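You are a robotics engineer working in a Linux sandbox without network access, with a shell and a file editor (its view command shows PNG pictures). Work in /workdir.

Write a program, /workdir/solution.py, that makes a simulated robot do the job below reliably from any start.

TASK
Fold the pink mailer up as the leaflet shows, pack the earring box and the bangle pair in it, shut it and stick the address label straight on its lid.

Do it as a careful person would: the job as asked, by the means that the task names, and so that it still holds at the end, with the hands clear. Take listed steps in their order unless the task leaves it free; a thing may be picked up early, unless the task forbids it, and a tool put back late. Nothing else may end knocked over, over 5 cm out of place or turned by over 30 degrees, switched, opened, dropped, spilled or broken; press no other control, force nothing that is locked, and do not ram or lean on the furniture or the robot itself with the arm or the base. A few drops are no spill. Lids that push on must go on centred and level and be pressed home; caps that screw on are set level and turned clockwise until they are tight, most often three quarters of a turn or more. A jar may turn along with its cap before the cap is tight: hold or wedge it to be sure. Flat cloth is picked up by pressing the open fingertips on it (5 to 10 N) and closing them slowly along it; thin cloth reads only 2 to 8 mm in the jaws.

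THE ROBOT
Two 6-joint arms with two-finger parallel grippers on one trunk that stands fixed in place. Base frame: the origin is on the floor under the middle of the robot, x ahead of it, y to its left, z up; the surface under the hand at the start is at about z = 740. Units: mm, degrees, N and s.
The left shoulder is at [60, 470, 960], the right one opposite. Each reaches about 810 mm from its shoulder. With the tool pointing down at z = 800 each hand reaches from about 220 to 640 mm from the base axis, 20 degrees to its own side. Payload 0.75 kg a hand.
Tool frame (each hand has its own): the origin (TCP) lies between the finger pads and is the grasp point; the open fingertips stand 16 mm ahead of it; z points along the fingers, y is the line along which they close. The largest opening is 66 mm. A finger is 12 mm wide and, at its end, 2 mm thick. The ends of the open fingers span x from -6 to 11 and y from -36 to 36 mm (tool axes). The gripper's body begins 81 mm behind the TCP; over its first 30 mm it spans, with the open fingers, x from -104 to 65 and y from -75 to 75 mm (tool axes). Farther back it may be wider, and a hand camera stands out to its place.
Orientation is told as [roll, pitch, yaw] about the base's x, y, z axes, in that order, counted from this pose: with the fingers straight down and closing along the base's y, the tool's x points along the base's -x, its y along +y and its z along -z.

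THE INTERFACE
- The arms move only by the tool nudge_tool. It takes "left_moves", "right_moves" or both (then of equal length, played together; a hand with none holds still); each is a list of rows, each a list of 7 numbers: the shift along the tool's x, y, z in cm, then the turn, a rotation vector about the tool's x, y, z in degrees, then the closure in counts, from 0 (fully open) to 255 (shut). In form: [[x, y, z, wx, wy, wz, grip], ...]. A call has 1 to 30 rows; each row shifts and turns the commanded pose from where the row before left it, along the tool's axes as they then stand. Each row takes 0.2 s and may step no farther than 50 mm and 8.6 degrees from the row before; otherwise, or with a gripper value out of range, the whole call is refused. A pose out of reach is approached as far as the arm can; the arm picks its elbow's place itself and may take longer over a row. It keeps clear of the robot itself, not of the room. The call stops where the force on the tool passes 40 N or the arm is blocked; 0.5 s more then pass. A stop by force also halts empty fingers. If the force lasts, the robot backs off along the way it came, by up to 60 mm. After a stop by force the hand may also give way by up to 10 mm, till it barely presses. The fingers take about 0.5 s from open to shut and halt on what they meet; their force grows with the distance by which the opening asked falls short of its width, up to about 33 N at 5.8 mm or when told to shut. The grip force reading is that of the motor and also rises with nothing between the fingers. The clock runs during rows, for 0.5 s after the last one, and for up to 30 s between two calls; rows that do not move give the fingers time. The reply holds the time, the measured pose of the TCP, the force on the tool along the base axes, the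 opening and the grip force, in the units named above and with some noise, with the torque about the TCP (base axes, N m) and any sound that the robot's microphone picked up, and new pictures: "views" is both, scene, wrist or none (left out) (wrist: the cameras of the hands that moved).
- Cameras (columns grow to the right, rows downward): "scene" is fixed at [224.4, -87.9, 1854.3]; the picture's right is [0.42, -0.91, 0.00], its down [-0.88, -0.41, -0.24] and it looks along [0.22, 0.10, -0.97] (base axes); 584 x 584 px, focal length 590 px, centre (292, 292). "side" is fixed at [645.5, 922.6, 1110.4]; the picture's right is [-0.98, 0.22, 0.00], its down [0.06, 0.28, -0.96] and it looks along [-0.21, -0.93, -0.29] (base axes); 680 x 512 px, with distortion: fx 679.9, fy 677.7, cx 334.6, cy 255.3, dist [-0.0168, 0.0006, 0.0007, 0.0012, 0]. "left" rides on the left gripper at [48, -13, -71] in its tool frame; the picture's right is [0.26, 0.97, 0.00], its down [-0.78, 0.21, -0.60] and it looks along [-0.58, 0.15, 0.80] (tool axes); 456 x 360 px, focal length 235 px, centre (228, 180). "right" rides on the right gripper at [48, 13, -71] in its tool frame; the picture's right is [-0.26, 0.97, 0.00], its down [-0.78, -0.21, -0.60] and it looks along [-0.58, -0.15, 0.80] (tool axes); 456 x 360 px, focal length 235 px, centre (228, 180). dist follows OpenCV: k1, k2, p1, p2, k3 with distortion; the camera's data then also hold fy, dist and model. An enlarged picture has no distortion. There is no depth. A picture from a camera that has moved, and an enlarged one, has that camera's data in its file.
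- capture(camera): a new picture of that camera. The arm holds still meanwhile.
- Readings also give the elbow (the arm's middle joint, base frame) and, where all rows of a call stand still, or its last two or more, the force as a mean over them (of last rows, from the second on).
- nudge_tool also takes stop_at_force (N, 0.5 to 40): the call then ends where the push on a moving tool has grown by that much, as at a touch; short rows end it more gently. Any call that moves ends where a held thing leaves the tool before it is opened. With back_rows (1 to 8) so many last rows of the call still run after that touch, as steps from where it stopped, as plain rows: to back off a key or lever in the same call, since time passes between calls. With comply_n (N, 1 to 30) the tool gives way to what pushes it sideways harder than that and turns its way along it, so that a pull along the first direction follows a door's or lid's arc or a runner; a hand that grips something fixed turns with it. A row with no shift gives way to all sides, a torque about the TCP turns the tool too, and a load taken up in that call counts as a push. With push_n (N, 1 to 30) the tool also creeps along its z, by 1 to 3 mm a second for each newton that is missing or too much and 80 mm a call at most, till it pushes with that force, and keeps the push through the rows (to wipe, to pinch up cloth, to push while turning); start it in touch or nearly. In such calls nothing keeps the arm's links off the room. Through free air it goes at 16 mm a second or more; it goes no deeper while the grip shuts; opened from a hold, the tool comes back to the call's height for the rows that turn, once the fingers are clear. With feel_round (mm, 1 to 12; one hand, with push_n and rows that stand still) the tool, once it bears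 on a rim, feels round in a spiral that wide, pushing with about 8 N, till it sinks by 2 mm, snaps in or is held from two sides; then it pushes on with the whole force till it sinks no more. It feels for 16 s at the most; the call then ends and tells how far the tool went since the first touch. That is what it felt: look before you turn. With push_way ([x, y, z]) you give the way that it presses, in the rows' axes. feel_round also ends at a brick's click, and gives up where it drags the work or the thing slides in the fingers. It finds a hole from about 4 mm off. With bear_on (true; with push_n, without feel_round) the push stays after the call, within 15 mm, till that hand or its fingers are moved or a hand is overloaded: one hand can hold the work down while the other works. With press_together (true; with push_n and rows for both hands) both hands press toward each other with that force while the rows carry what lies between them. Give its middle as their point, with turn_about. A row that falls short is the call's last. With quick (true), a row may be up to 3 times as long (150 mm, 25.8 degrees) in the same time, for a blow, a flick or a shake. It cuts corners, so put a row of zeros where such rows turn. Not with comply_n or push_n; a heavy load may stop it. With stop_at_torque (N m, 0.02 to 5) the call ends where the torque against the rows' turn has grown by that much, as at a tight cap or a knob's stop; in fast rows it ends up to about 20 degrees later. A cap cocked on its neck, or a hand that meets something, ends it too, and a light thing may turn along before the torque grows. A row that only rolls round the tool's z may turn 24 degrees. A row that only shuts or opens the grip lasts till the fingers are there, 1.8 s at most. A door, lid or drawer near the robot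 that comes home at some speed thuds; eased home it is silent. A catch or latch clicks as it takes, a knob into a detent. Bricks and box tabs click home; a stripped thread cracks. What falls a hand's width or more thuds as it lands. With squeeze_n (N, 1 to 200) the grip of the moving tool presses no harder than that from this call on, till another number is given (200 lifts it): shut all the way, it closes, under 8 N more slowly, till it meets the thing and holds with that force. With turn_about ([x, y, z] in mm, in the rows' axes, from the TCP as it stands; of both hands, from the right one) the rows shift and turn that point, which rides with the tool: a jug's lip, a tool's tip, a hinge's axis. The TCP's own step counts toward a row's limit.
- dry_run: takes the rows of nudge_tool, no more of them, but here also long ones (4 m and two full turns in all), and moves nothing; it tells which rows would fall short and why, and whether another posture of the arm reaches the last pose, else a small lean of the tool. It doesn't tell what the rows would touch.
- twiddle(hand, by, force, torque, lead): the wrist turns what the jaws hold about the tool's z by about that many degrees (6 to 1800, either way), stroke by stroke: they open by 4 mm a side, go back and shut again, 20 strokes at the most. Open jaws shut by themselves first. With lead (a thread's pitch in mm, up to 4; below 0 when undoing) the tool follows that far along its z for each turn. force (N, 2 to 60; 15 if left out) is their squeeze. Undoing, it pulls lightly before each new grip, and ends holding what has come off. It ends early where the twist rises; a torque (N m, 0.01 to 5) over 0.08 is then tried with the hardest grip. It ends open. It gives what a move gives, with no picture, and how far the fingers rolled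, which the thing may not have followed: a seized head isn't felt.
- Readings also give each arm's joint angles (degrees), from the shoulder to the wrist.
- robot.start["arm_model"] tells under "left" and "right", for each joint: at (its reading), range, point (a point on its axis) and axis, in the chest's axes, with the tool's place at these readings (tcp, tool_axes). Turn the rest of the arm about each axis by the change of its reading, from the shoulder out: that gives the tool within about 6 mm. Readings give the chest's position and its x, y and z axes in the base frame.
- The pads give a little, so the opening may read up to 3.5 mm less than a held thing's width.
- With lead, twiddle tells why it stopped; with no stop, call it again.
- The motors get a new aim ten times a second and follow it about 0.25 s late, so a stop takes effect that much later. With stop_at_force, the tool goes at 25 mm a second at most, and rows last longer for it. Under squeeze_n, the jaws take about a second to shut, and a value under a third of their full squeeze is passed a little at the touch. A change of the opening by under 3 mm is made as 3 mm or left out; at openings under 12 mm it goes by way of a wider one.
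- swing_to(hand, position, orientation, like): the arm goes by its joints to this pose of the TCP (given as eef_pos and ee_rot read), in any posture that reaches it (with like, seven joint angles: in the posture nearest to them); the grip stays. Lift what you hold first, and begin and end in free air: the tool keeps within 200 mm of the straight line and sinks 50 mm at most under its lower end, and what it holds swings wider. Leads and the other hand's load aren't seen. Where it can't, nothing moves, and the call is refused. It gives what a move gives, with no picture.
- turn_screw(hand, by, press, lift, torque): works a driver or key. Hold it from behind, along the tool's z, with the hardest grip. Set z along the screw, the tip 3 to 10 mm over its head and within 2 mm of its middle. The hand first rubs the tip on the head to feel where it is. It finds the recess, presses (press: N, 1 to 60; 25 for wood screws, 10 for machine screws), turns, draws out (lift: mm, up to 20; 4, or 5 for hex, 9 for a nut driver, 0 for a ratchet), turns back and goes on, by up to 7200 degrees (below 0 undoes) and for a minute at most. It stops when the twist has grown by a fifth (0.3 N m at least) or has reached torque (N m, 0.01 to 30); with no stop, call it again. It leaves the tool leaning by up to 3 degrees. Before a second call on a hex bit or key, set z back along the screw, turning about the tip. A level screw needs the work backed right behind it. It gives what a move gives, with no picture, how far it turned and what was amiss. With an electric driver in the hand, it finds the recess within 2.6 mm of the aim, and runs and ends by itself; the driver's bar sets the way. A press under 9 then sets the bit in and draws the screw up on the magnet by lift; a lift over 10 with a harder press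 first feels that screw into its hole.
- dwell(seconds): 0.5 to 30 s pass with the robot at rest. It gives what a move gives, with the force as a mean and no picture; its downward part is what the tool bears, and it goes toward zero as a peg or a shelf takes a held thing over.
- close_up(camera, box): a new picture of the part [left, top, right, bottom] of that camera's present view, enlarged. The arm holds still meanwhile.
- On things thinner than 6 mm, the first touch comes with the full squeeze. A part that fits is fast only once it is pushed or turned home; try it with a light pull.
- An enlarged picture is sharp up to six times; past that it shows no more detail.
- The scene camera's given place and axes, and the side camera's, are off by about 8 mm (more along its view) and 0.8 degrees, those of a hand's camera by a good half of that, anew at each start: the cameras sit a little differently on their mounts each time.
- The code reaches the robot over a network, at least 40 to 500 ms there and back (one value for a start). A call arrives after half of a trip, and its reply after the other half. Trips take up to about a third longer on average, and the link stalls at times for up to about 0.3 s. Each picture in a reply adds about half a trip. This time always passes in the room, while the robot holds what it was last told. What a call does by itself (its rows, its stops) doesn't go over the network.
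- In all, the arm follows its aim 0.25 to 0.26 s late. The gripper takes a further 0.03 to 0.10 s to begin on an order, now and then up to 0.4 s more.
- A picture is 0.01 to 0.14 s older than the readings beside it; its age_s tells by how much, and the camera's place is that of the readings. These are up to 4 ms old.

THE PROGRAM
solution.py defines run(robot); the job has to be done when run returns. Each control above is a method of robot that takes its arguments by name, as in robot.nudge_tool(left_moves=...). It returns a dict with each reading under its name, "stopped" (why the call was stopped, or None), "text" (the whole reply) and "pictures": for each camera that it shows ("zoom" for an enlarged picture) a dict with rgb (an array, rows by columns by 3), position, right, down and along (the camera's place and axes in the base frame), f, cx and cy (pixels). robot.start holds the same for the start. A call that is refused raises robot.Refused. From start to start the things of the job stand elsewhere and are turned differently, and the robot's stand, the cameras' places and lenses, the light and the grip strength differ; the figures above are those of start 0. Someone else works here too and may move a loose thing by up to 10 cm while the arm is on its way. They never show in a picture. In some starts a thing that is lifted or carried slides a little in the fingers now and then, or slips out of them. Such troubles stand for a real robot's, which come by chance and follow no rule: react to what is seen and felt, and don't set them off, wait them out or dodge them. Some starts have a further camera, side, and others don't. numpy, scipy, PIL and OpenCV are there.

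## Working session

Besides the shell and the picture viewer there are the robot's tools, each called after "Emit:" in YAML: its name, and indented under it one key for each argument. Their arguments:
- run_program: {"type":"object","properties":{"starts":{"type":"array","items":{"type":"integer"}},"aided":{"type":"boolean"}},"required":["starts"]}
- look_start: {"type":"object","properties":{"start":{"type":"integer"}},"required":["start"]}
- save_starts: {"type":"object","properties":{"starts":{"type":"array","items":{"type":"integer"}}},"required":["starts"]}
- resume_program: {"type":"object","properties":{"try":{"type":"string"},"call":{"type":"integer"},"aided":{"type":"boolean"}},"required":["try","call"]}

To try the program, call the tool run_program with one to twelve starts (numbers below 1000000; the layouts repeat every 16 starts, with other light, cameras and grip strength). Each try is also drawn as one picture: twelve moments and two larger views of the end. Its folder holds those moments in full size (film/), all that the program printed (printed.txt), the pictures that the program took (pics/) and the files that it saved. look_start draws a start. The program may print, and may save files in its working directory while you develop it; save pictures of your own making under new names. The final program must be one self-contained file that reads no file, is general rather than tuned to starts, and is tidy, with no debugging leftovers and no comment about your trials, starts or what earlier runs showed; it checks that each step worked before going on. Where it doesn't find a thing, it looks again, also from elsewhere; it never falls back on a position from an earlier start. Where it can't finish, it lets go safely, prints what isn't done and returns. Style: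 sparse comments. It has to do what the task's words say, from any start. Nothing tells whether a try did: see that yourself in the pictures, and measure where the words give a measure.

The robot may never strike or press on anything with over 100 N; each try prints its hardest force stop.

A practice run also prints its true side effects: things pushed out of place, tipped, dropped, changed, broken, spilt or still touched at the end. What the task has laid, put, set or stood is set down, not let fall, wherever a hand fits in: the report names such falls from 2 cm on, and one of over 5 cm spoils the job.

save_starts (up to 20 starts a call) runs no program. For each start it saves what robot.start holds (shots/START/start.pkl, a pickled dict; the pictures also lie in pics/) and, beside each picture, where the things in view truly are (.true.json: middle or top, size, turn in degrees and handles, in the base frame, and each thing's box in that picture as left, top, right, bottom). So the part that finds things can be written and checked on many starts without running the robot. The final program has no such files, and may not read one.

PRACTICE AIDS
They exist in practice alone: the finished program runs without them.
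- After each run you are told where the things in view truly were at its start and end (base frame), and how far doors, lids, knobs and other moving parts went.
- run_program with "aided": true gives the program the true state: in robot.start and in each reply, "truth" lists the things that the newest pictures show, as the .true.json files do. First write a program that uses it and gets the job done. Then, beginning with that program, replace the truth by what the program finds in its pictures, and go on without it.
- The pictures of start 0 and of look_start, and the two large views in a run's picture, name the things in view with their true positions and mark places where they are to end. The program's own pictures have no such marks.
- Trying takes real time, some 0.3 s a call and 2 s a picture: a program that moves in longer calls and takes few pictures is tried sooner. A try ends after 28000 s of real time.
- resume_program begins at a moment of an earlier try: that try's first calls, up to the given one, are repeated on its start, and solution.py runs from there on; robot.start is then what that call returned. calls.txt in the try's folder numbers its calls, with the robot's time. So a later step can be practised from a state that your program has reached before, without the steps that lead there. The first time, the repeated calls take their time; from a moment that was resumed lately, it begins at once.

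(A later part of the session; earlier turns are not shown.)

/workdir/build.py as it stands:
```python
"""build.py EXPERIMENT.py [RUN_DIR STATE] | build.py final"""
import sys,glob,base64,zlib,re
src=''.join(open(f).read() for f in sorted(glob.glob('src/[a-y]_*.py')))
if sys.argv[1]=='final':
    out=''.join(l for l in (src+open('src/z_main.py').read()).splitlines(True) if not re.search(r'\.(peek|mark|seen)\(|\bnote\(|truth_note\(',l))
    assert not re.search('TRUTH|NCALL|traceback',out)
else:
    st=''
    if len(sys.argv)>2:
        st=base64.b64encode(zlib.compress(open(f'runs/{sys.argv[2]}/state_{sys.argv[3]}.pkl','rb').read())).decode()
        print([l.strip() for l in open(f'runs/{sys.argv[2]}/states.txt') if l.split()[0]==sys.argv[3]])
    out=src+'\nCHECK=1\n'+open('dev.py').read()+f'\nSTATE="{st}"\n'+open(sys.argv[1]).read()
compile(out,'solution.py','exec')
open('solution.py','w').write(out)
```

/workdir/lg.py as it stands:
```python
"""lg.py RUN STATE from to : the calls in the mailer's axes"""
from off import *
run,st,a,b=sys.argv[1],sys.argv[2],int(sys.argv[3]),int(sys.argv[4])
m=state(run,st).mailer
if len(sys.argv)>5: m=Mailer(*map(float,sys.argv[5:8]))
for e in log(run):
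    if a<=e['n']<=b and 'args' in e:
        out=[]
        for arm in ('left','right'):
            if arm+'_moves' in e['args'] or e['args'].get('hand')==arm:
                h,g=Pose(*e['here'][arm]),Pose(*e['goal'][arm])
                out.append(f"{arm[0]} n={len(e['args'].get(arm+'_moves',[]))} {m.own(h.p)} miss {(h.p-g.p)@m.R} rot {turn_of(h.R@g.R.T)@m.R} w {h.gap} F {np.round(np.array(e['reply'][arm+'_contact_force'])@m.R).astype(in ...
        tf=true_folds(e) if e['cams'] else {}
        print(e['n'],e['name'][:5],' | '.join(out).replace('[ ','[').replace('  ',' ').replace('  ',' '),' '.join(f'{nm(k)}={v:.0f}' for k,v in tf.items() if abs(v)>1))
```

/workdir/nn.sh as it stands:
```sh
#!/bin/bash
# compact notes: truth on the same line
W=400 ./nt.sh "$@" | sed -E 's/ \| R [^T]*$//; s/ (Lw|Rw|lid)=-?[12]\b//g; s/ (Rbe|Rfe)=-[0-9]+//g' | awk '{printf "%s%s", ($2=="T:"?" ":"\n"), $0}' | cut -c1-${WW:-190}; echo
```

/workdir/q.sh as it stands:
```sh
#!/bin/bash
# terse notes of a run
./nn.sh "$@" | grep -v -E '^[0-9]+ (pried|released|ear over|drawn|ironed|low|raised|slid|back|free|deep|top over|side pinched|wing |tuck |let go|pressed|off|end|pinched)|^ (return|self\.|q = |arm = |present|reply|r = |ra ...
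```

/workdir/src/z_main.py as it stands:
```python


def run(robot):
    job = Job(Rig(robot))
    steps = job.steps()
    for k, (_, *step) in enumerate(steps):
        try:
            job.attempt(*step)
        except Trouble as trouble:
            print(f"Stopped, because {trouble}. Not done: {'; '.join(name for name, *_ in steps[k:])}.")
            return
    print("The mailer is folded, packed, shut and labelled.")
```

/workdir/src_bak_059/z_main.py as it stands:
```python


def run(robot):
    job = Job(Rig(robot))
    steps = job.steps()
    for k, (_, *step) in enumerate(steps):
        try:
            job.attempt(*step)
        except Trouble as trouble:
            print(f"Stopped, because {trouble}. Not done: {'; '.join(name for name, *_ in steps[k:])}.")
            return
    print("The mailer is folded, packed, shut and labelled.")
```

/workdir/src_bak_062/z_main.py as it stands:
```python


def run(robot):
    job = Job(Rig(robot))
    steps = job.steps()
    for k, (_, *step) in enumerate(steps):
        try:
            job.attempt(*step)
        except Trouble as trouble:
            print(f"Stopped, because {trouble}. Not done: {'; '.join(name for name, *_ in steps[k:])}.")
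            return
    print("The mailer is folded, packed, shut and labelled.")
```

```bash
cd /workdir && ./q.sh 064_start121 330 425 | grep -E "look|==|close|TROUB"; python3 lg.py 064_start121 s7 340 362 361 92 -89.5 | cut -c1-150; python3 lg.py 064_start121 s10 404 418 | cut -c1-130;  ./q.sh 064_start112 50 175 | grep -E "look|==|TROUB"; python3 lg.py 064_start112 s2 122 130 | cut -c1-220
```

```text
338 look 363 89 -88.9 s=0.84 lid=4 Rw=95
340 == 8 fold its tuck flap and left wing 779.2
341 look 364 89 -89.3 s=0.76 lid=4 tuck=-1 Lw=3 T: Rw=93 
350 look 364 84 -92.7 s=0.77 lid=4 tuck=-2 T: Rw=93 
360 look 364 83 -92.8 s=0.84 lid=4 tuck=61 Lw=0 T: Rw=93 
369 look 364 82 -92.9 s=0.87 tuck=61 Lw=96 T: Rw=93 
371 == 9 shut the lid 853.3
372 look 364 76 -91.0 s=0.82 tuck=61 T: Lw=94 Rw=92 tuck=62 
393 look 363 81 -90.6 s=0.76 T: lid=91 Rw=92 tuck=88 LABEL [396.2 12.5 75. ] yaw -104.0 tilt 0
394 == 10 lay the label on the lid None
395 look 363 81 -90.6 s=0.76 T: lid=91 Rw=92 tuck=88 LABEL [396.3 12.9 75. ] yaw -104.0 tilt 0
403 close address label [-0.1 0. 0. ] 0.0 s=1.00 403  T: Rw=92 LABEL [396.3 12.9 75. ] yaw -104.0 tilt 0
416 close address label [-0.1 0.2 0. ] -0.0 s=0.74 416  T: lid=91 Rw=92 tuck=88 LABEL [396.3 12.9 75. ] yaw -104.0 tilt 0
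416 TROUBLE Traceback (most recent call last):
423 look 363 81 -90.6 s=0.77 T: Lw=93 Rw=92 LABEL [396.3 12.7 75. ] yaw -104.0 tilt 0
340 nudge l n=10 [-337.6 107.7 247.2] miss [-0.8 2.9 1.2] rot [-0.3 -0.4 -0.1] w 24.5 F [0 2 -1] 
341 close  Rw=93 Lw=1 Rt=81 Ro=90 Ri=98 Rfe=90 Lt=84 Rbe=90
342 nudge r n=29 [262.2 37. 271.8] miss [4.1 -0.2 -2.6] rot [-0.3 -0.3 -0.4] w 30.0 F [1 1 -1] 
343 nudge r n=9 [42.4 -52. 122.2] miss [1.2 -3.2 0.2] rot [-0. -0.3 0.1] w 30.0 F [3 -2 0] 
344 nudge r n=6 [41. -51.9 56.7] miss [-0.3 -3. 4.7] rot [0.1 0.4 0.4] w 29.8 F [1 -2 6] 
345 nudge r n=2 [38.4 -50.4 55.1] miss [-2.9 -1.6 3.1] rot [0.2 0.5 0.3] w 29.5 F [2 -3 5] 
346 nudge r n=2 [38.5 -50. 55.2] miss [-2.7 -1.1 3.2] rot [-0. 0.5 0.1] w 29.8 F [-2 0 8] 
347 nudge r n=2 [39.4 -50.1 54.3] miss [-1.8 -1.2 2.3] rot [0.4 0.2 0.6] w 29.8 F [-2 -2 8] 
348 nudge r n=4 [42.3 -46.3 53.1] miss [1. 2.6 1.1] rot [0.1 -0.2 -0.2] w 2.6 F [1 -2 10] 
349 nudge r n=5 [42.7 -46. 53.1] miss [-7.5 8.1 21.1] rot [0.8 2. -0.4] w 2.6 F [-4 -1 19] 
350 close  Rfe=89 F=90 Rt=95 Ri=84 Ro=90 Rbe=89 Rw=93 B=91 Lfe=90 Li=95
351 swing l n=0 [-197.8 14.9 405.6] miss [139. -89.9 159.6] rot [-115.3 -97.6 40.9] w 24.5 F [0 -1 1] 
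352 nudge l n=8 [-85.7 52. 197.2] miss [0.3 -0.8 3.1] rot [-0.2 -0.1 0. ] w 40.3 F [-1 -2 1] 
353 nudge l n=4 [-46.3 50.4 194.9] miss [-0.2 -0.3 0.8] rot [-0.1 -0. -0.2] w 40.3 F [-1 -2 1] 
354 nudge l n=5 [-45.9 51.5 194.9] miss [0.1 0.8 0.8] rot [0. -0. -0.] w 1.9 F [-1 -2 2] 
355 nudge l n=25 [-47.3 24.2 147.6] miss [0.1 -2.3 0.1] rot [-0.8 0. -0.1] w 1.9 F [-2 -4 3] 
356 nudge l n=12 [-46.9 23.7 177.9] miss [0.6 -1.2 0.1] rot [0.3 -0.1 -0.1] w 1.9 F [-1 -1 -1] 
357 nudge l n=2 [-46.9 24.1 178.5] miss [0.5 -0.9 0.6] rot [-0. 0.1 -0.3] w 24.0 F [0 0 -2] 
358 nudge l n=4 [-97.1 28.2 178.2] miss [0.3 0.5 0.3] rot [0.1 -0.2 0.2] w 24.0 F [0 2 -2] 
359 nudge l n=8 [-199. 12.3 407.7] miss [0.5 -0.5 0.8] rot [0.6 0.1 -0.3] w 24.0 F [-1 2 1] 
360 close  Rfe=89 F=90 Rt=95 Ri=84 Ro=90 Rbe=89 Rw=93 B=90 lid=2 Lfe=90 Li=95
361 nudge l n=15 [-215. 12.4 306.9] miss [-0.4 -1. 1. ] rot [-0.1 -0.3 0.1] w 66.0 F [-1 1 0] 
362 nudge l n=7 [-143.4 117.5 144.9] miss [0.5 -0.3 0.3] rot [0. 0.2 -0.1] w 66.0 F [-1 -3 0] 
404 nudge r n=4 [421.4 -28.7 80.9] miss [0.1 0.6 1.1] rot [0.2 0.7 -0. ] w 25.7 F [0 -1 2] 
405 nudge r n=2 [421.9 -28.2 81.1] miss [0.6 1. 1.2] rot [0.6 -0.4 0.2] w 25.7 F [1 1 -2] 
406 nudge r n=2 [420.5 -29.9 79.8] miss [-0.8 -0.6 -0.1] rot [-0.2 -0. -0.2] w 25.7 F [1 1 1] 
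407 nudge r n=4 [403.5 -22.4 74.6] miss [-0.3 -1.4 -0.4] rot [-0.2 -0.2 0.1] w 25.7 F [0 -1 1] 
408 nudge r n=2 [402.5 -21.2 74.5] miss [-1.3 -0.2 -0.5] rot [-0.1 0. -0.1] w 25.7 F [0 -1 1] 
409 nudge r n=2 [405. -19.6 77.5] miss [1.2 1.4 2.5] rot [0.6 0.2 -0. ] w 25.7 F [0 -1 -2] 
410 nudge r n=2 [403.1 -22.3 73.3] miss [-0.7 -1.3 -1.7] rot [-0.5 0.2 -0.3] w 25.7 F [0 1 1] 
411 nudge r n=6 [402.5 -24.3 71.8] miss [-1.3 -3.3 -3.2] rot [-0.7 -0.1 0.1] w 0.0 F [2 -2 0] 
412 nudge r n=7 [399.8 -32.8 78. ] miss [-1. -0.1 0. ] rot [0. -0.2 -0.1] w 0.0 F [1 1 -2] 
413 nudge r n=11 [395.7 -50.9 105.5] miss [-0.7 -0.8 0.5] rot [0.2 -0.1 -0.1] w 0.0 F [0 0 -3] 
414 nudge r n=30 [93.5 -32.2 146. ] miss [59.6 -6.3 -4. ] rot [-0.4 -0.3 -2.5] w 0.0 F [2 -1 2] 
415 nudge r n=5 [34.4 -29.4 144.4] miss [0.5 -3.5 -5.6] rot [-0.6 -0.6 -0. ] w 0.0 F [2 -2 1] 
416 close  Rt=94 lid=91 Rw=92 Rfe=90 Ri=85 Ro=90 F=89 tuck=88 Rbe=90 B=91 Lt=85
417 swing l n=0 [-419.3 75.1 214.4] miss [-1.9 -4.1 0.2] rot [0. 0.2 0.3] w 66.0 F [0 0 0] 
418 nudge l n=1 [-426.3 78.5 212.8] miss [-0.2 -0.4 -1.4] rot [-0.2 0.2 -0.1] w 66.0 F [1 -2 -1] 
55 == 1 fold the back wall up None
56 look 353 73 -109.0 s=0.89 B=0 Rbe=1 Lbe=1
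67 look 311 -10 -92.5 s=0.88
76 look 305 -22 -90.3 s=0.89
103 look 306 -24 -91.2 s=0.88 B=86 Lbe=-12 T: Lbe=-12 
103 == 2 fold the front wall up None
104 look 306 -24 -91.2 s=0.85 B=86 F=0 Rfe=9 Lfe=0 T: Lbe=-12 
114 look 361 -21 -89.7 s=0.92 B=86 T: Lbe=-12 
129 TROUBLE ay}, step=step, **options)
138 look 360 -22 -87.7 s=0.91 B=85 F=1 Rfe=3 Lfe=1 T: Lbe=-12 
161 look 360 -38 -86.3 s=0.91 B=83 F=-0 Rfe=3 Lfe=4 T: Lbe=-12 Rfe=1 
122 nudge l n=5 [-111. -24.7 43.2] miss [-1.7 0.9 -0.5] rot [0.1 -0. 0. ] w 66.1 F [2 1 0] 
123 nudge l n=14 [-143. -31.7 65.7] miss [-1.7 0.3 0.3] rot [-0.1 0.3 0.1] w 29.6 F [1 1 1] 
124 nudge l n=1 [-143. -31.8 65.8] miss [-1.6 0.1 0.4] rot [-0.2 0.2 0.1] w 29.6 F [1 1 0] 
125 nudge l n=7 [-123.3 -31.8 14.3] miss [-2. -0.4 -0.1] rot [-0.4 0.3 -0. ] w 29.6 F [-1 -1 2] 
126 nudge l n=2 [-121.2 -29.6 14. ] miss [0.1 1.8 -0.4] rot [0.2 -0.1 0.3] w 29.6 F [0 0 0] 
127 nudge l n=2 [-120.7 -30.5 16.2] miss [0.7 0.9 1.8] rot [0.4 -0.1 -0.1] w 29.6 F [0 0 -2] 
128 nudge l n=2 [-121. -32. 14.2] miss [0.3 -0.6 -0.2] rot [0.1 -0. -0.3] w 29.6 F [-1 -1 1] 
129 nudge l n=12 [-118.9 -30.6 13.6] miss [-26.5 0.1 1.2] rot [-0.5 -0.8 0.7] w 29.6 F [0 0 1] 
130 swing l n=0 [-119.2 -31.5 13.3] miss [-26.8 -0.8 0.9] rot [-0.7 -0.7 0.6] w 29.6 F [-1 -1 -1] 
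```

```bash
cd /workdir && ls && cp -r src src_bak_064 && python3 build.py final && wc -l solution.py && sed -n 1,420p solution.py
```

```text
a.png
build.py
dev.py
ed.py
geo.py
kin.py
lay.py
lg.py
lib0.py
m1.txt
m2.txt
mock.py
mont.py
nn.sh
nt.sh
off.py
old
pics
q.sh
rect.py
runs
sh2.sh
shots
show.sh
solution.py
src
src_bak_049
src_bak_057
src_bak_059
src_bak_062
start0
t1.py
t10.py
t11.py
t12.py
t13.py
t14.py
t15.py
t16.py
t17.py
t18.py
t19.py
t2.py
t20.py
t21.py
t22.py
t23.py
t24.py
t25.py
t26.py
t27.pkl
t27.py
t28.py
t29.py
t3.py
t30.py
t31.py
t32.py
t4.py
t5.py
t6.py
t7.py
t8.py
t9.py
t_find.py
vis0.py
x
1735 solution.py
"""Fold the pink mailer, pack it, shut it and label it."""
import itertools
import re
from collections import namedtuple
from contextlib import suppress

import cv2
import numpy as np
from scipy.optimize import least_squares
from scipy.spatial.distance import cdist
from scipy.spatial.transform import Rotation

TABLE = 740.0
CARD = 2.9
TIP = np.array([3.5, 0.0, 16.0])
OPEN = 66.0
X, Y, Z = np.eye(3)

Pose = namedtuple("Pose", "p R gap")


class Trouble(Exception):
    """A step that could not be done."""


def turn(vector):
    return Rotation.from_rotvec(np.array(vector, float), degrees=True).as_matrix()


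def turn_of(matrix):
    return Rotation.from_matrix(matrix).as_rotvec(degrees=True)


def spin(axis, degrees):
    c, s = cosd(degrees), sind(degrees)
    x, y, z = axis
    cross = np.array([[0, -z, y], [z, 0, -x], [-y, x, 0]])
    return c * np.eye(3) + s * cross + (1 - c) * np.outer(axis, axis)


def cosd(degrees):
    return np.cos(np.radians(degrees))


def sind(degrees):
    return np.sin(np.radians(degrees))


def atand(y, x):
    return np.degrees(np.arctan2(y, x))


def wrap(degrees, period=360):
    return (degrees + period / 2) % period - period / 2


def norm(v):
    return float(np.linalg.norm(v))


def unit(v):
    return np.asarray(v, float) / norm(v)


def axes(z, x):
    """Tool axes with the fingers along z and the tool's x as near to x as can be."""
    z = unit(z)
    x = unit(np.asarray(x, float) - z * np.dot(x, z))
    return np.column_stack([x, np.cross(z, x), z])


DOWN = axes(-Z, -X)
UNTWISTED = np.array([0, 0, 90, 0, 45, 0])


def blend(a, b, t):
    return Pose(a.p + t * (b.p - a.p), a.R @ turn(t * turn_of(a.R.T @ b.R)), a.gap + t * (b.gap - a.gap))


def shifted(pose, by):
    return pose._replace(p=pose.p + by)


# ---------------------------------------------------------------- the arms

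class Arm:
    """Kinematics, calibration and friction of one arm. Poses are those of the fingertips' middle."""

    LOW = np.array([-175, -104, 2, -175, -105, -175])
    HIGH = np.array([175, 70, 178, 175, 126, 175])
    SOFT = np.array([0.65, 0.25, 0.27, 0.6, 0.5, 4.5])
    UPPER, FORE, HAND = np.array([60.0, 0, 300]), 300.0, 199.75

    def __init__(self, name, start):
        self.name = name
        self.side = 1 if name == "left" else -1
        self.shoulder = np.array(start["arm_model"][name]["point"][1]) + np.round(start["chest position"])
        self.offset = np.zeros(6)
        self.give = np.array([0, 0.108, 0.12, 0.8, 0.5, 0] if self.side > 0 else [0, 0.131, 0.06, 0.8, 0.85, 0])
        self.read(start)
        p, R = self.forward(self.q)
        camera = Camera.of(start["pictures"][name])
        self.mount = R.T @ camera.R, R.T @ (camera.p - p)
        self.restart(self.q, self.q, self.width)

    def chain(self, q):
        """TCP, tool axes, and each joint's point and axis."""
        R = spin(Z, -self.side * q[0])
        hinge = R[:, 1]
        R = R @ spin(Y, q[1])
        elbow = self.shoulder + R @ self.UPPER
        R = R @ spin(Y, q[2])
        fore = R[:, 2]
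        wrist = elbow + self.FORE * fore
        R = R @ spin(Z, -self.side * q[3])
        pitch = R[:, 1]
        R = R @ spin(Y, q[4]) @ spin(Z, -self.side * q[5])
        points = np.array([self.shoulder, self.shoulder, elbow, wrist, wrist, wrist])
        ways = np.array([-self.side * Z, hinge, hinge, -self.side * fore, pitch, -self.side * R[:, 2]])
        return wrist + self.HAND * R[:, 2], R, points, ways

    def forward(self, q):
        return self.chain(q)[:2]

    def wrist_to(self, point):
        """The first three joints' angles that bring the wrist to this point."""
        d = point - self.shoulder
        upper, reach = norm(self.UPPER), norm(d)
        if not 60 < reach < upper + self.FORE - 2:
            raise Trouble(f"out of the {self.name} arm's reach")
        kink = atand(self.UPPER[0], self.UPPER[2])
        bend = np.degrees(np.arccos((reach ** 2 - upper ** 2 - self.FORE ** 2) / (2 * upper * self.FORE)))
        lift = atand(np.hypot(d[0], d[1]), d[2]) - atand(self.FORE * sind(bend), upper + self.FORE * cosd(bend))
        return [-self.side * atand(d[1], d[0]), lift - kink, bend + kink]

    def solve(self, p, R, branch):
        """Joint angles for a pose of the TCP, with the wrist bent to the side that the branch's sign tells."""
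        arm = self.wrist_to(p - self.HAND * R[:, 2])
        W = (spin(Z, -self.side * arm[0]) @ spin(Y, arm[1] + arm[2])).T @ R
        roll, twist = -self.side * atand(W[1, 2], W[0, 2]), -self.side * atand(W[2, 1], -W[2, 0])
        pitch = atand(np.hypot(W[0, 2], W[1, 2]), W[2, 2])
        return np.array(arm + ([roll, pitch, twist] if branch > 0 else [wrap(roll + 180), -pitch, wrap(twist + 180)]))

    def joints(self, pose, like=None):
        """The readings, like the given or present ones, at which the fingertips truly stand at a pose.

        At a joint's limit the hand's turn gives a little.
        """
        like = self.q_goal if like is None else like
        q = self.solve(pose.p - pose.R @ TIP, pose.R, like[4]) - self.offset
        if self.slack(like + wrap(q - like)) > -10:
            q = like + wrap(q - like)
        if self.slack(q) < -10:
            raise Trouble(f"beyond the {self.name} arm's joint limits")
        for _ in range(6 if self.slack(q) < 2 else 0):
            q = np.clip(q, self.LOW + 2, self.HIGH - 2)
            R = self.pose_at(q, 0).R
            q[:3] = self.wrist_to(pose.p - R @ (TIP + self.HAND * Z)) - self.offset[:3]
        return q

    def slack(self, q):
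        return np.minimum(q - self.LOW, self.HIGH - q).min()

    def entry(self, poses):
        """The joints at the first pose from which the hand can pass through them all; on the present branch if it will do."""
        def track(branch):
            q = np.unwrap([self.solve(pose.p - pose.R @ TIP, pose.R, branch) - self.offset for pose in poses], period=360, axis=0)
            return q - 360 * np.round(q.mean(0) / 360)

        present, other = track(self.q_goal[4]), track(-self.q_goal[4])
        return self.joints(poses[0], (present if self.slack(present) > min(25, self.slack(other)) else other)[0])

    def pose_at(self, q, gap):
        p, R = self.forward(q + self.offset)
        return Pose(p + R @ TIP, R, gap)

    def read(self, reply):
        R = Rotation.from_euler("xyz", reply[self.name + "_ee_rot"], degrees=True).as_matrix() @ DOWN
        self.q = np.delete(reply[self.name + "_joint angles"], 2)
        with suppress(Trouble):
            fine = self.solve(np.array(reply[self.name + "_eef_pos"]), R, self.q[4])
            if abs(fine - self.q).max() < 1:
                self.q = (self.q + fine) / 2
        self.width = reply[self.name + "_width"]
        self.force = np.array(reply[self.name + "_contact_force"])

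    @property
    def here(self):
        return self.pose_at(self.q, self.width)

    @property
    def miss(self):
        return self.here.p - self.goal.p

    def restart(self, q_goal, q_aim, gap):
        self.aim = self.forward(q_aim)
        self.q_goal, self.goal = q_goal, self.pose_at(q_goal, gap)
        self.lean = np.zeros(6)
        self.trim = np.zeros(6)

    def weight(self, q):
        """Each joint's torque from the arm's own weight, N m."""
        _, R, points, ways = self.chain(q)
        shoulder, elbow, wrist = points[1:4]
        fore = (wrist - elbow) / self.FORE
        parts = [(0.8, shoulder + 0.72 * (elbow - shoulder), 1), (0.79, elbow + 106 * fore, 2),
                 (0.32, elbow + 251 * fore, 3), (0.41, wrist + 47 * R[:, 2], 4), (0.7, wrist + R @ [-20, 0, 111], 5)]
        torque = np.zeros(6)
        for mass, centre, last in parts:
            lever = centre - points
            torque[:last + 1] += (9.81e-3 * mass * (ways[:, 1] * lever[:, 0] - ways[:, 0] * lever[:, 1]))[:last + 1]
        return torque

    def command(self, q):
        """The motors' aim that brings the joints to q against weight and friction."""
        self.lean = np.clip(self.lean + (q - self.q_goal) / 0.12, -1, 1)
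        self.q_goal = q
        load = self.weight(q)
        friction = np.array([0.29, 0.25 + 0.046 * abs(load[1]), 0.4, 0.15, 0.12, 0.24])
        return np.clip(q - self.give * load + self.lean * friction + self.trim, self.LOW + 0.5, self.HIGH - 0.5)

    def pressing(self, pose, force):
        """The pose to aim at for the fingertips to stay at `pose` and push with this force."""
        q = self.joints(pose)
        *_, points, ways = self.chain(q + self.offset)
        torque = (ways * np.cross((pose.p - points) / 1000, force)).sum(1)
        return self.pose_at(q + self.SOFT * torque, pose.gap)

    def row(self, q, gap):
        p, R = self.forward(self.command(q))
        old_p, old_R = self.aim
        self.aim = p, R
        grip = int(round(255 * (1 - np.clip(gap, 0, OPEN) / OPEN)))
        return (old_R.T @ (p - old_p) / 10).tolist() + turn_of(old_R.T @ R).tolist() + [grip]

    def correct(self):
        """Take what the joints still lack into the next command."""
        lack = self.q_goal - self.q
        for j in np.flatnonzero(abs(lack) > [0.06, 0.06, 0.08, 0.15, 0.15, 0.3]):
            self.trim[j] = np.clip(self.trim[j] + 0.8 * lack[j], -1.2, 1.2)
            self.lean[j] = np.sign(lack[j])

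    def camera(self, picture):
        p, R = self.forward(self.q + self.offset)
        return Camera.of(picture)._replace(R=R @ self.mount[0], p=p + R @ self.mount[1])


class Camera(namedtuple("Camera", "R p f centre rgb")):
    @classmethod
    def of(cls, picture):
        u, _, v = np.linalg.svd(np.column_stack([picture["right"], picture["down"], picture["along"]]))
        return cls(u @ v, np.array(picture["position"], float), picture["f"],
                   np.array([picture["cx"], picture["cy"]]), picture["rgb"])

    def project(self, points):
        d = (points - self.p) @ self.R
        return self.centre + self.f * d[..., :2] / np.maximum(d[..., 2:], 1)

    def cast(self, pixels, z):
        """Where the rays through these pixels meet the level plane at z."""
        d = (np.asarray(pixels, float) - self.centre) / self.f
        d = np.concatenate([d, np.ones_like(d[..., :1])], -1) @ self.R.T
        return self.p + d * (z - self.p[2]) / d[..., 2:]

    def moved(self, x):
        return self._replace(R=turn(x[3:6]) @ self.R, p=self.p + x[:3])


class Rig:
    """Both arms and the cameras."""

    def __init__(self, robot):
        self.robot = robot
        self.left, self.right = self.arms = Arm("left", robot.start), Arm("right", robot.start)
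        self.scene = Camera.of(robot.start["pictures"]["scene"])
        self.heard = ""

    def call(self, name, **arguments):
        try:
            reply = getattr(self.robot, name)(**arguments)
        except self.robot.Refused as refusal:
            raise Trouble(f"{name} was refused: {refusal}") from refusal
        self.heard += reply["text"]
        if "left_eef_pos" in reply:
            for arm in self.arms:
                arm.read(reply)
        return reply

    def aim_at(self, arm, p, R, like):
        """Set the motors' aim outright; nudges only tell its changes, and a stop loses it."""
        angles = Rotation.from_matrix(R @ DOWN).as_euler("xyz", degrees=True)
        for _ in range(3):
            if not self.call("swing_to", hand=arm.name, position=p.tolist(), orientation=angles.tolist(),
                             like=np.insert(like, 2, 0).tolist())["stopped"]:
                return
        raise Trouble(f"the {arm.name} arm is blocked")

    def swing(self, arm, q):
        """Go to these joint angles in one swing."""
        aim = np.clip(q - arm.give * arm.weight(q), arm.LOW + 0.5, arm.HIGH - 0.5)
        self.aim_at(arm, *arm.forward(aim), aim)
        arm.restart(q, aim, arm.goal.gap)

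    def play(self, tracks, **options):
        """Run lists of (joints, gap), one entry for each row. A stop for a lost hold is left to the fingers' width to judge."""
        count, done = max(map(len, tracks.values())), 0
        rows, aims = {}, {arm: [arm.aim] * count for arm in self.arms}
        for arm, track in tracks.items():
            rows[arm], aims[arm] = zip(*((arm.row(*entry), arm.aim) for entry in track + track[-1:] * (count - len(track))))
            arm.goal = arm.pose_at(*track[-1])
        while done < count:
            moves = {arm.name + "_moves": list(rows[arm][done:done + 30]) for arm in tracks}
            reply = self.call("nudge_tool", views="none", **moves, **options)
            slipped = re.search(r"row (\d+).*left the tool", reply["text"])
            done += int(slipped[1]) if slipped else 30
            if slipped:
                for arm in self.arms:
                    self.aim_at(arm, *aims[arm][done - 1], arm.q)
            elif reply["stopped"] or "out of reach" in reply["text"]:
                raise Trouble(f"the arm was stopped: {reply['stopped']}")

    def move(self, ways, step=5.0, rest=0, **options):
        """Lead each arm through its poses, `step` mm a row; the arms pass their n-th poses together."""
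        ways = {arm: [arm.goal] + ([way] if isinstance(way, Pose) else list(way)) for arm, way in ways.items()}
        tracks = {arm: [(arm.q_goal, arm.goal.gap)] for arm in ways}
        pace = min(1.5 + step / 3, 6.5)
        for k in range(1, max(map(len, ways.values()))):
            legs = {arm: (way[min(k - 1, len(way) - 1)], way[min(k, len(way) - 1)]) for arm, way in ways.items()}
            count = max(max(norm(b.p - a.p) / step, norm(turn_of(a.R.T @ b.R)) / pace,
                            abs(arm.joints(b) - tracks[arm][-1][0]).max() / (1.2 * pace), abs(b.gap - a.gap) / (3 * step))
                        for arm, (a, b) in legs.items())
            count = max(1, int(np.ceil(count - 0.05)))
            for arm, (a, b) in legs.items():
                for t in np.arange(1, count + 1) / count:
                    pose = blend(a, b, t)
                    q = arm.joints(pose)
                    if abs(q - tracks[arm][-1][0]).max() > 60:
                        raise Trouble(f"the {arm.name} wrist would have to flip")
                    tracks[arm].append((q, pose.gap))
        self.play({arm: track[1:] + track[-1:] * rest for arm, track in tracks.items()}, **options)

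    def travel(self, goals):
        """Take each arm through free air, by its joints, to these (joint angles, gap)."""
        def fits(count):
            for arm, (q, _) in goals.items():
                way = [arm.forward(at) for at in np.linspace(arm.q_goal, q, count + 1)]
                if any(norm(b[0] - a[0]) > 36 or norm(turn_of(a[1].T @ b[1])) > 7.2 for a, b in zip(way, way[1:])):
                    return False
            return True

        least = max(int(abs(q - arm.q_goal).max() / 9) + 1 for arm, (q, _) in goals.items())
        count = next(count for count in itertools.count(least) if fits(count))
        self.play({arm: [(at, gap) for at in np.linspace(arm.q_goal, q, count + 1)[1:]] for arm, (q, gap) in goals.items()})

    def settle(self, arm):
        """Work off what friction leaves between the fingertips and their goal, unless something is in their way."""
        for enough in (1.0, 1.4, 2.0):
            if norm(arm.miss) < enough or norm(arm.force) > 9:
                return
            arm.correct()
            self.play({arm: [(arm.q_goal, arm.goal.gap)] * 2})

    def look(self, arm):
        self.play({arm: [(arm.q_goal, arm.goal.gap)]})
        return arm.camera(self.call("capture", camera=arm.name)["pictures"][arm.name])

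    def overview(self, points=None):
        """A picture of the scene camera, enlarged to take in these points."""
        if points is None:
            picture = self.call("capture", camera="scene")["pictures"]["scene"]
        else:
            pixels = self.scene.project(np.asarray(points))
            size = np.array(self.scene.rgb.shape[1::-1])
            half = np.clip(np.ptp(pixels, axis=0).max() / 2, size.min() / 12, size.min() / 2)
            middle = np.clip((pixels.min(0) + pixels.max(0)) / 2, half, size - half)
            box = [int(v) for v in np.r_[middle - half, middle + half]]
            picture = self.call("close_up", camera="scene", box=box)["pictures"]["zoom"]
        return Camera.of(picture)._replace(R=self.scene.R, p=self.scene.p)


# ---------------------------------------------------------------- the mailer's shape

def both_halves(half):
    return half + [(-x, y) for x, y in half[::-1]]


def blank_panels():
    """Each panel's parent, a point and the way of its crease, and its outline on the flat blank.

    The mailer's own axes: x to its right, y to its back, z up from the table under the floor's middle.
    """
    ear = [(80, 54.5), (122.8, 54.5), (126.9, 58.6), (126.9, 96.4), (102, 110.7), (80, 112.2)]
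    wing = [(72.4, 116.8), (80.8, 117.6), (89.5, 121.3), (98.7, 127), (107.9, 135.5), (116.6, 145.7),
            (125.6, 158.8), (125.6, 188.3), (72.4, 207.2)]
    panels = {
        "floor": (None, (0, 0), X, both_halves([(83.3, -51.5), (83.3, 51.5)])),
        "front": ("floor", (0, -51.5), -X,
                  both_halves([(0.01, -103.5), (7.6, -106.6), (10.7, -114.2), (80, -114.2), (80, -51.5)])),
        "back": ("floor", (0, 51.5), X, both_halves([(80, 51.5), (80, 114.6)])),
        "lid": ("back", (0, 114.6), X, both_halves([(72.4, 114.6), (72.4, 214.3)])),
        "tuck": ("lid", (0, 214.3), X,
                 both_halves([(67.2, 214.3), (67.2, 248.5), (65.5, 257), (61.2, 264), (54.3, 268.5), (44.6, 270.7)])),
    }
    for s in (1, -1):
        sided = {
            "outer": ("floor", 83.3, [(83.3, -51.5), (89, -52.8), (146.2, -52.8), (146.2, 52.8), (89, 52.8), (83.3, 51.5)]),
            "top": (("outer", s), 146.2, [(146.2, -48.7), (153.2, -48.7), (153.2, 48.7), (146.2, 48.7)]),
            "inner": (("top", s), 153.2, [(153.2, -48.7), (213.2, -45.8), (213.2, -10.2), (216, -8.5), (216, 8.5),
                                          (213.2, 10.2), (213.2, 45.8), (153.2, 48.7)]),
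            "front ear": ("front", 80, [(x, -y) for x, y in ear[::-1]]),
            "back ear": ("back", 80, ear),
            "wing": ("lid", 72.4, wing),
        }
        for name, (parent, crease, outline) in sided.items():
            panels[name, s] = (parent, (s * crease, 0), -s * Y, [(s * x, y) for x, y in outline[::s]])
    return {name: (parent, np.array([*point, CARD / 2]), way, np.array(outline, float))
            for name, (parent, point, way, outline) in panels.items()}


PANELS = blank_panels()
```

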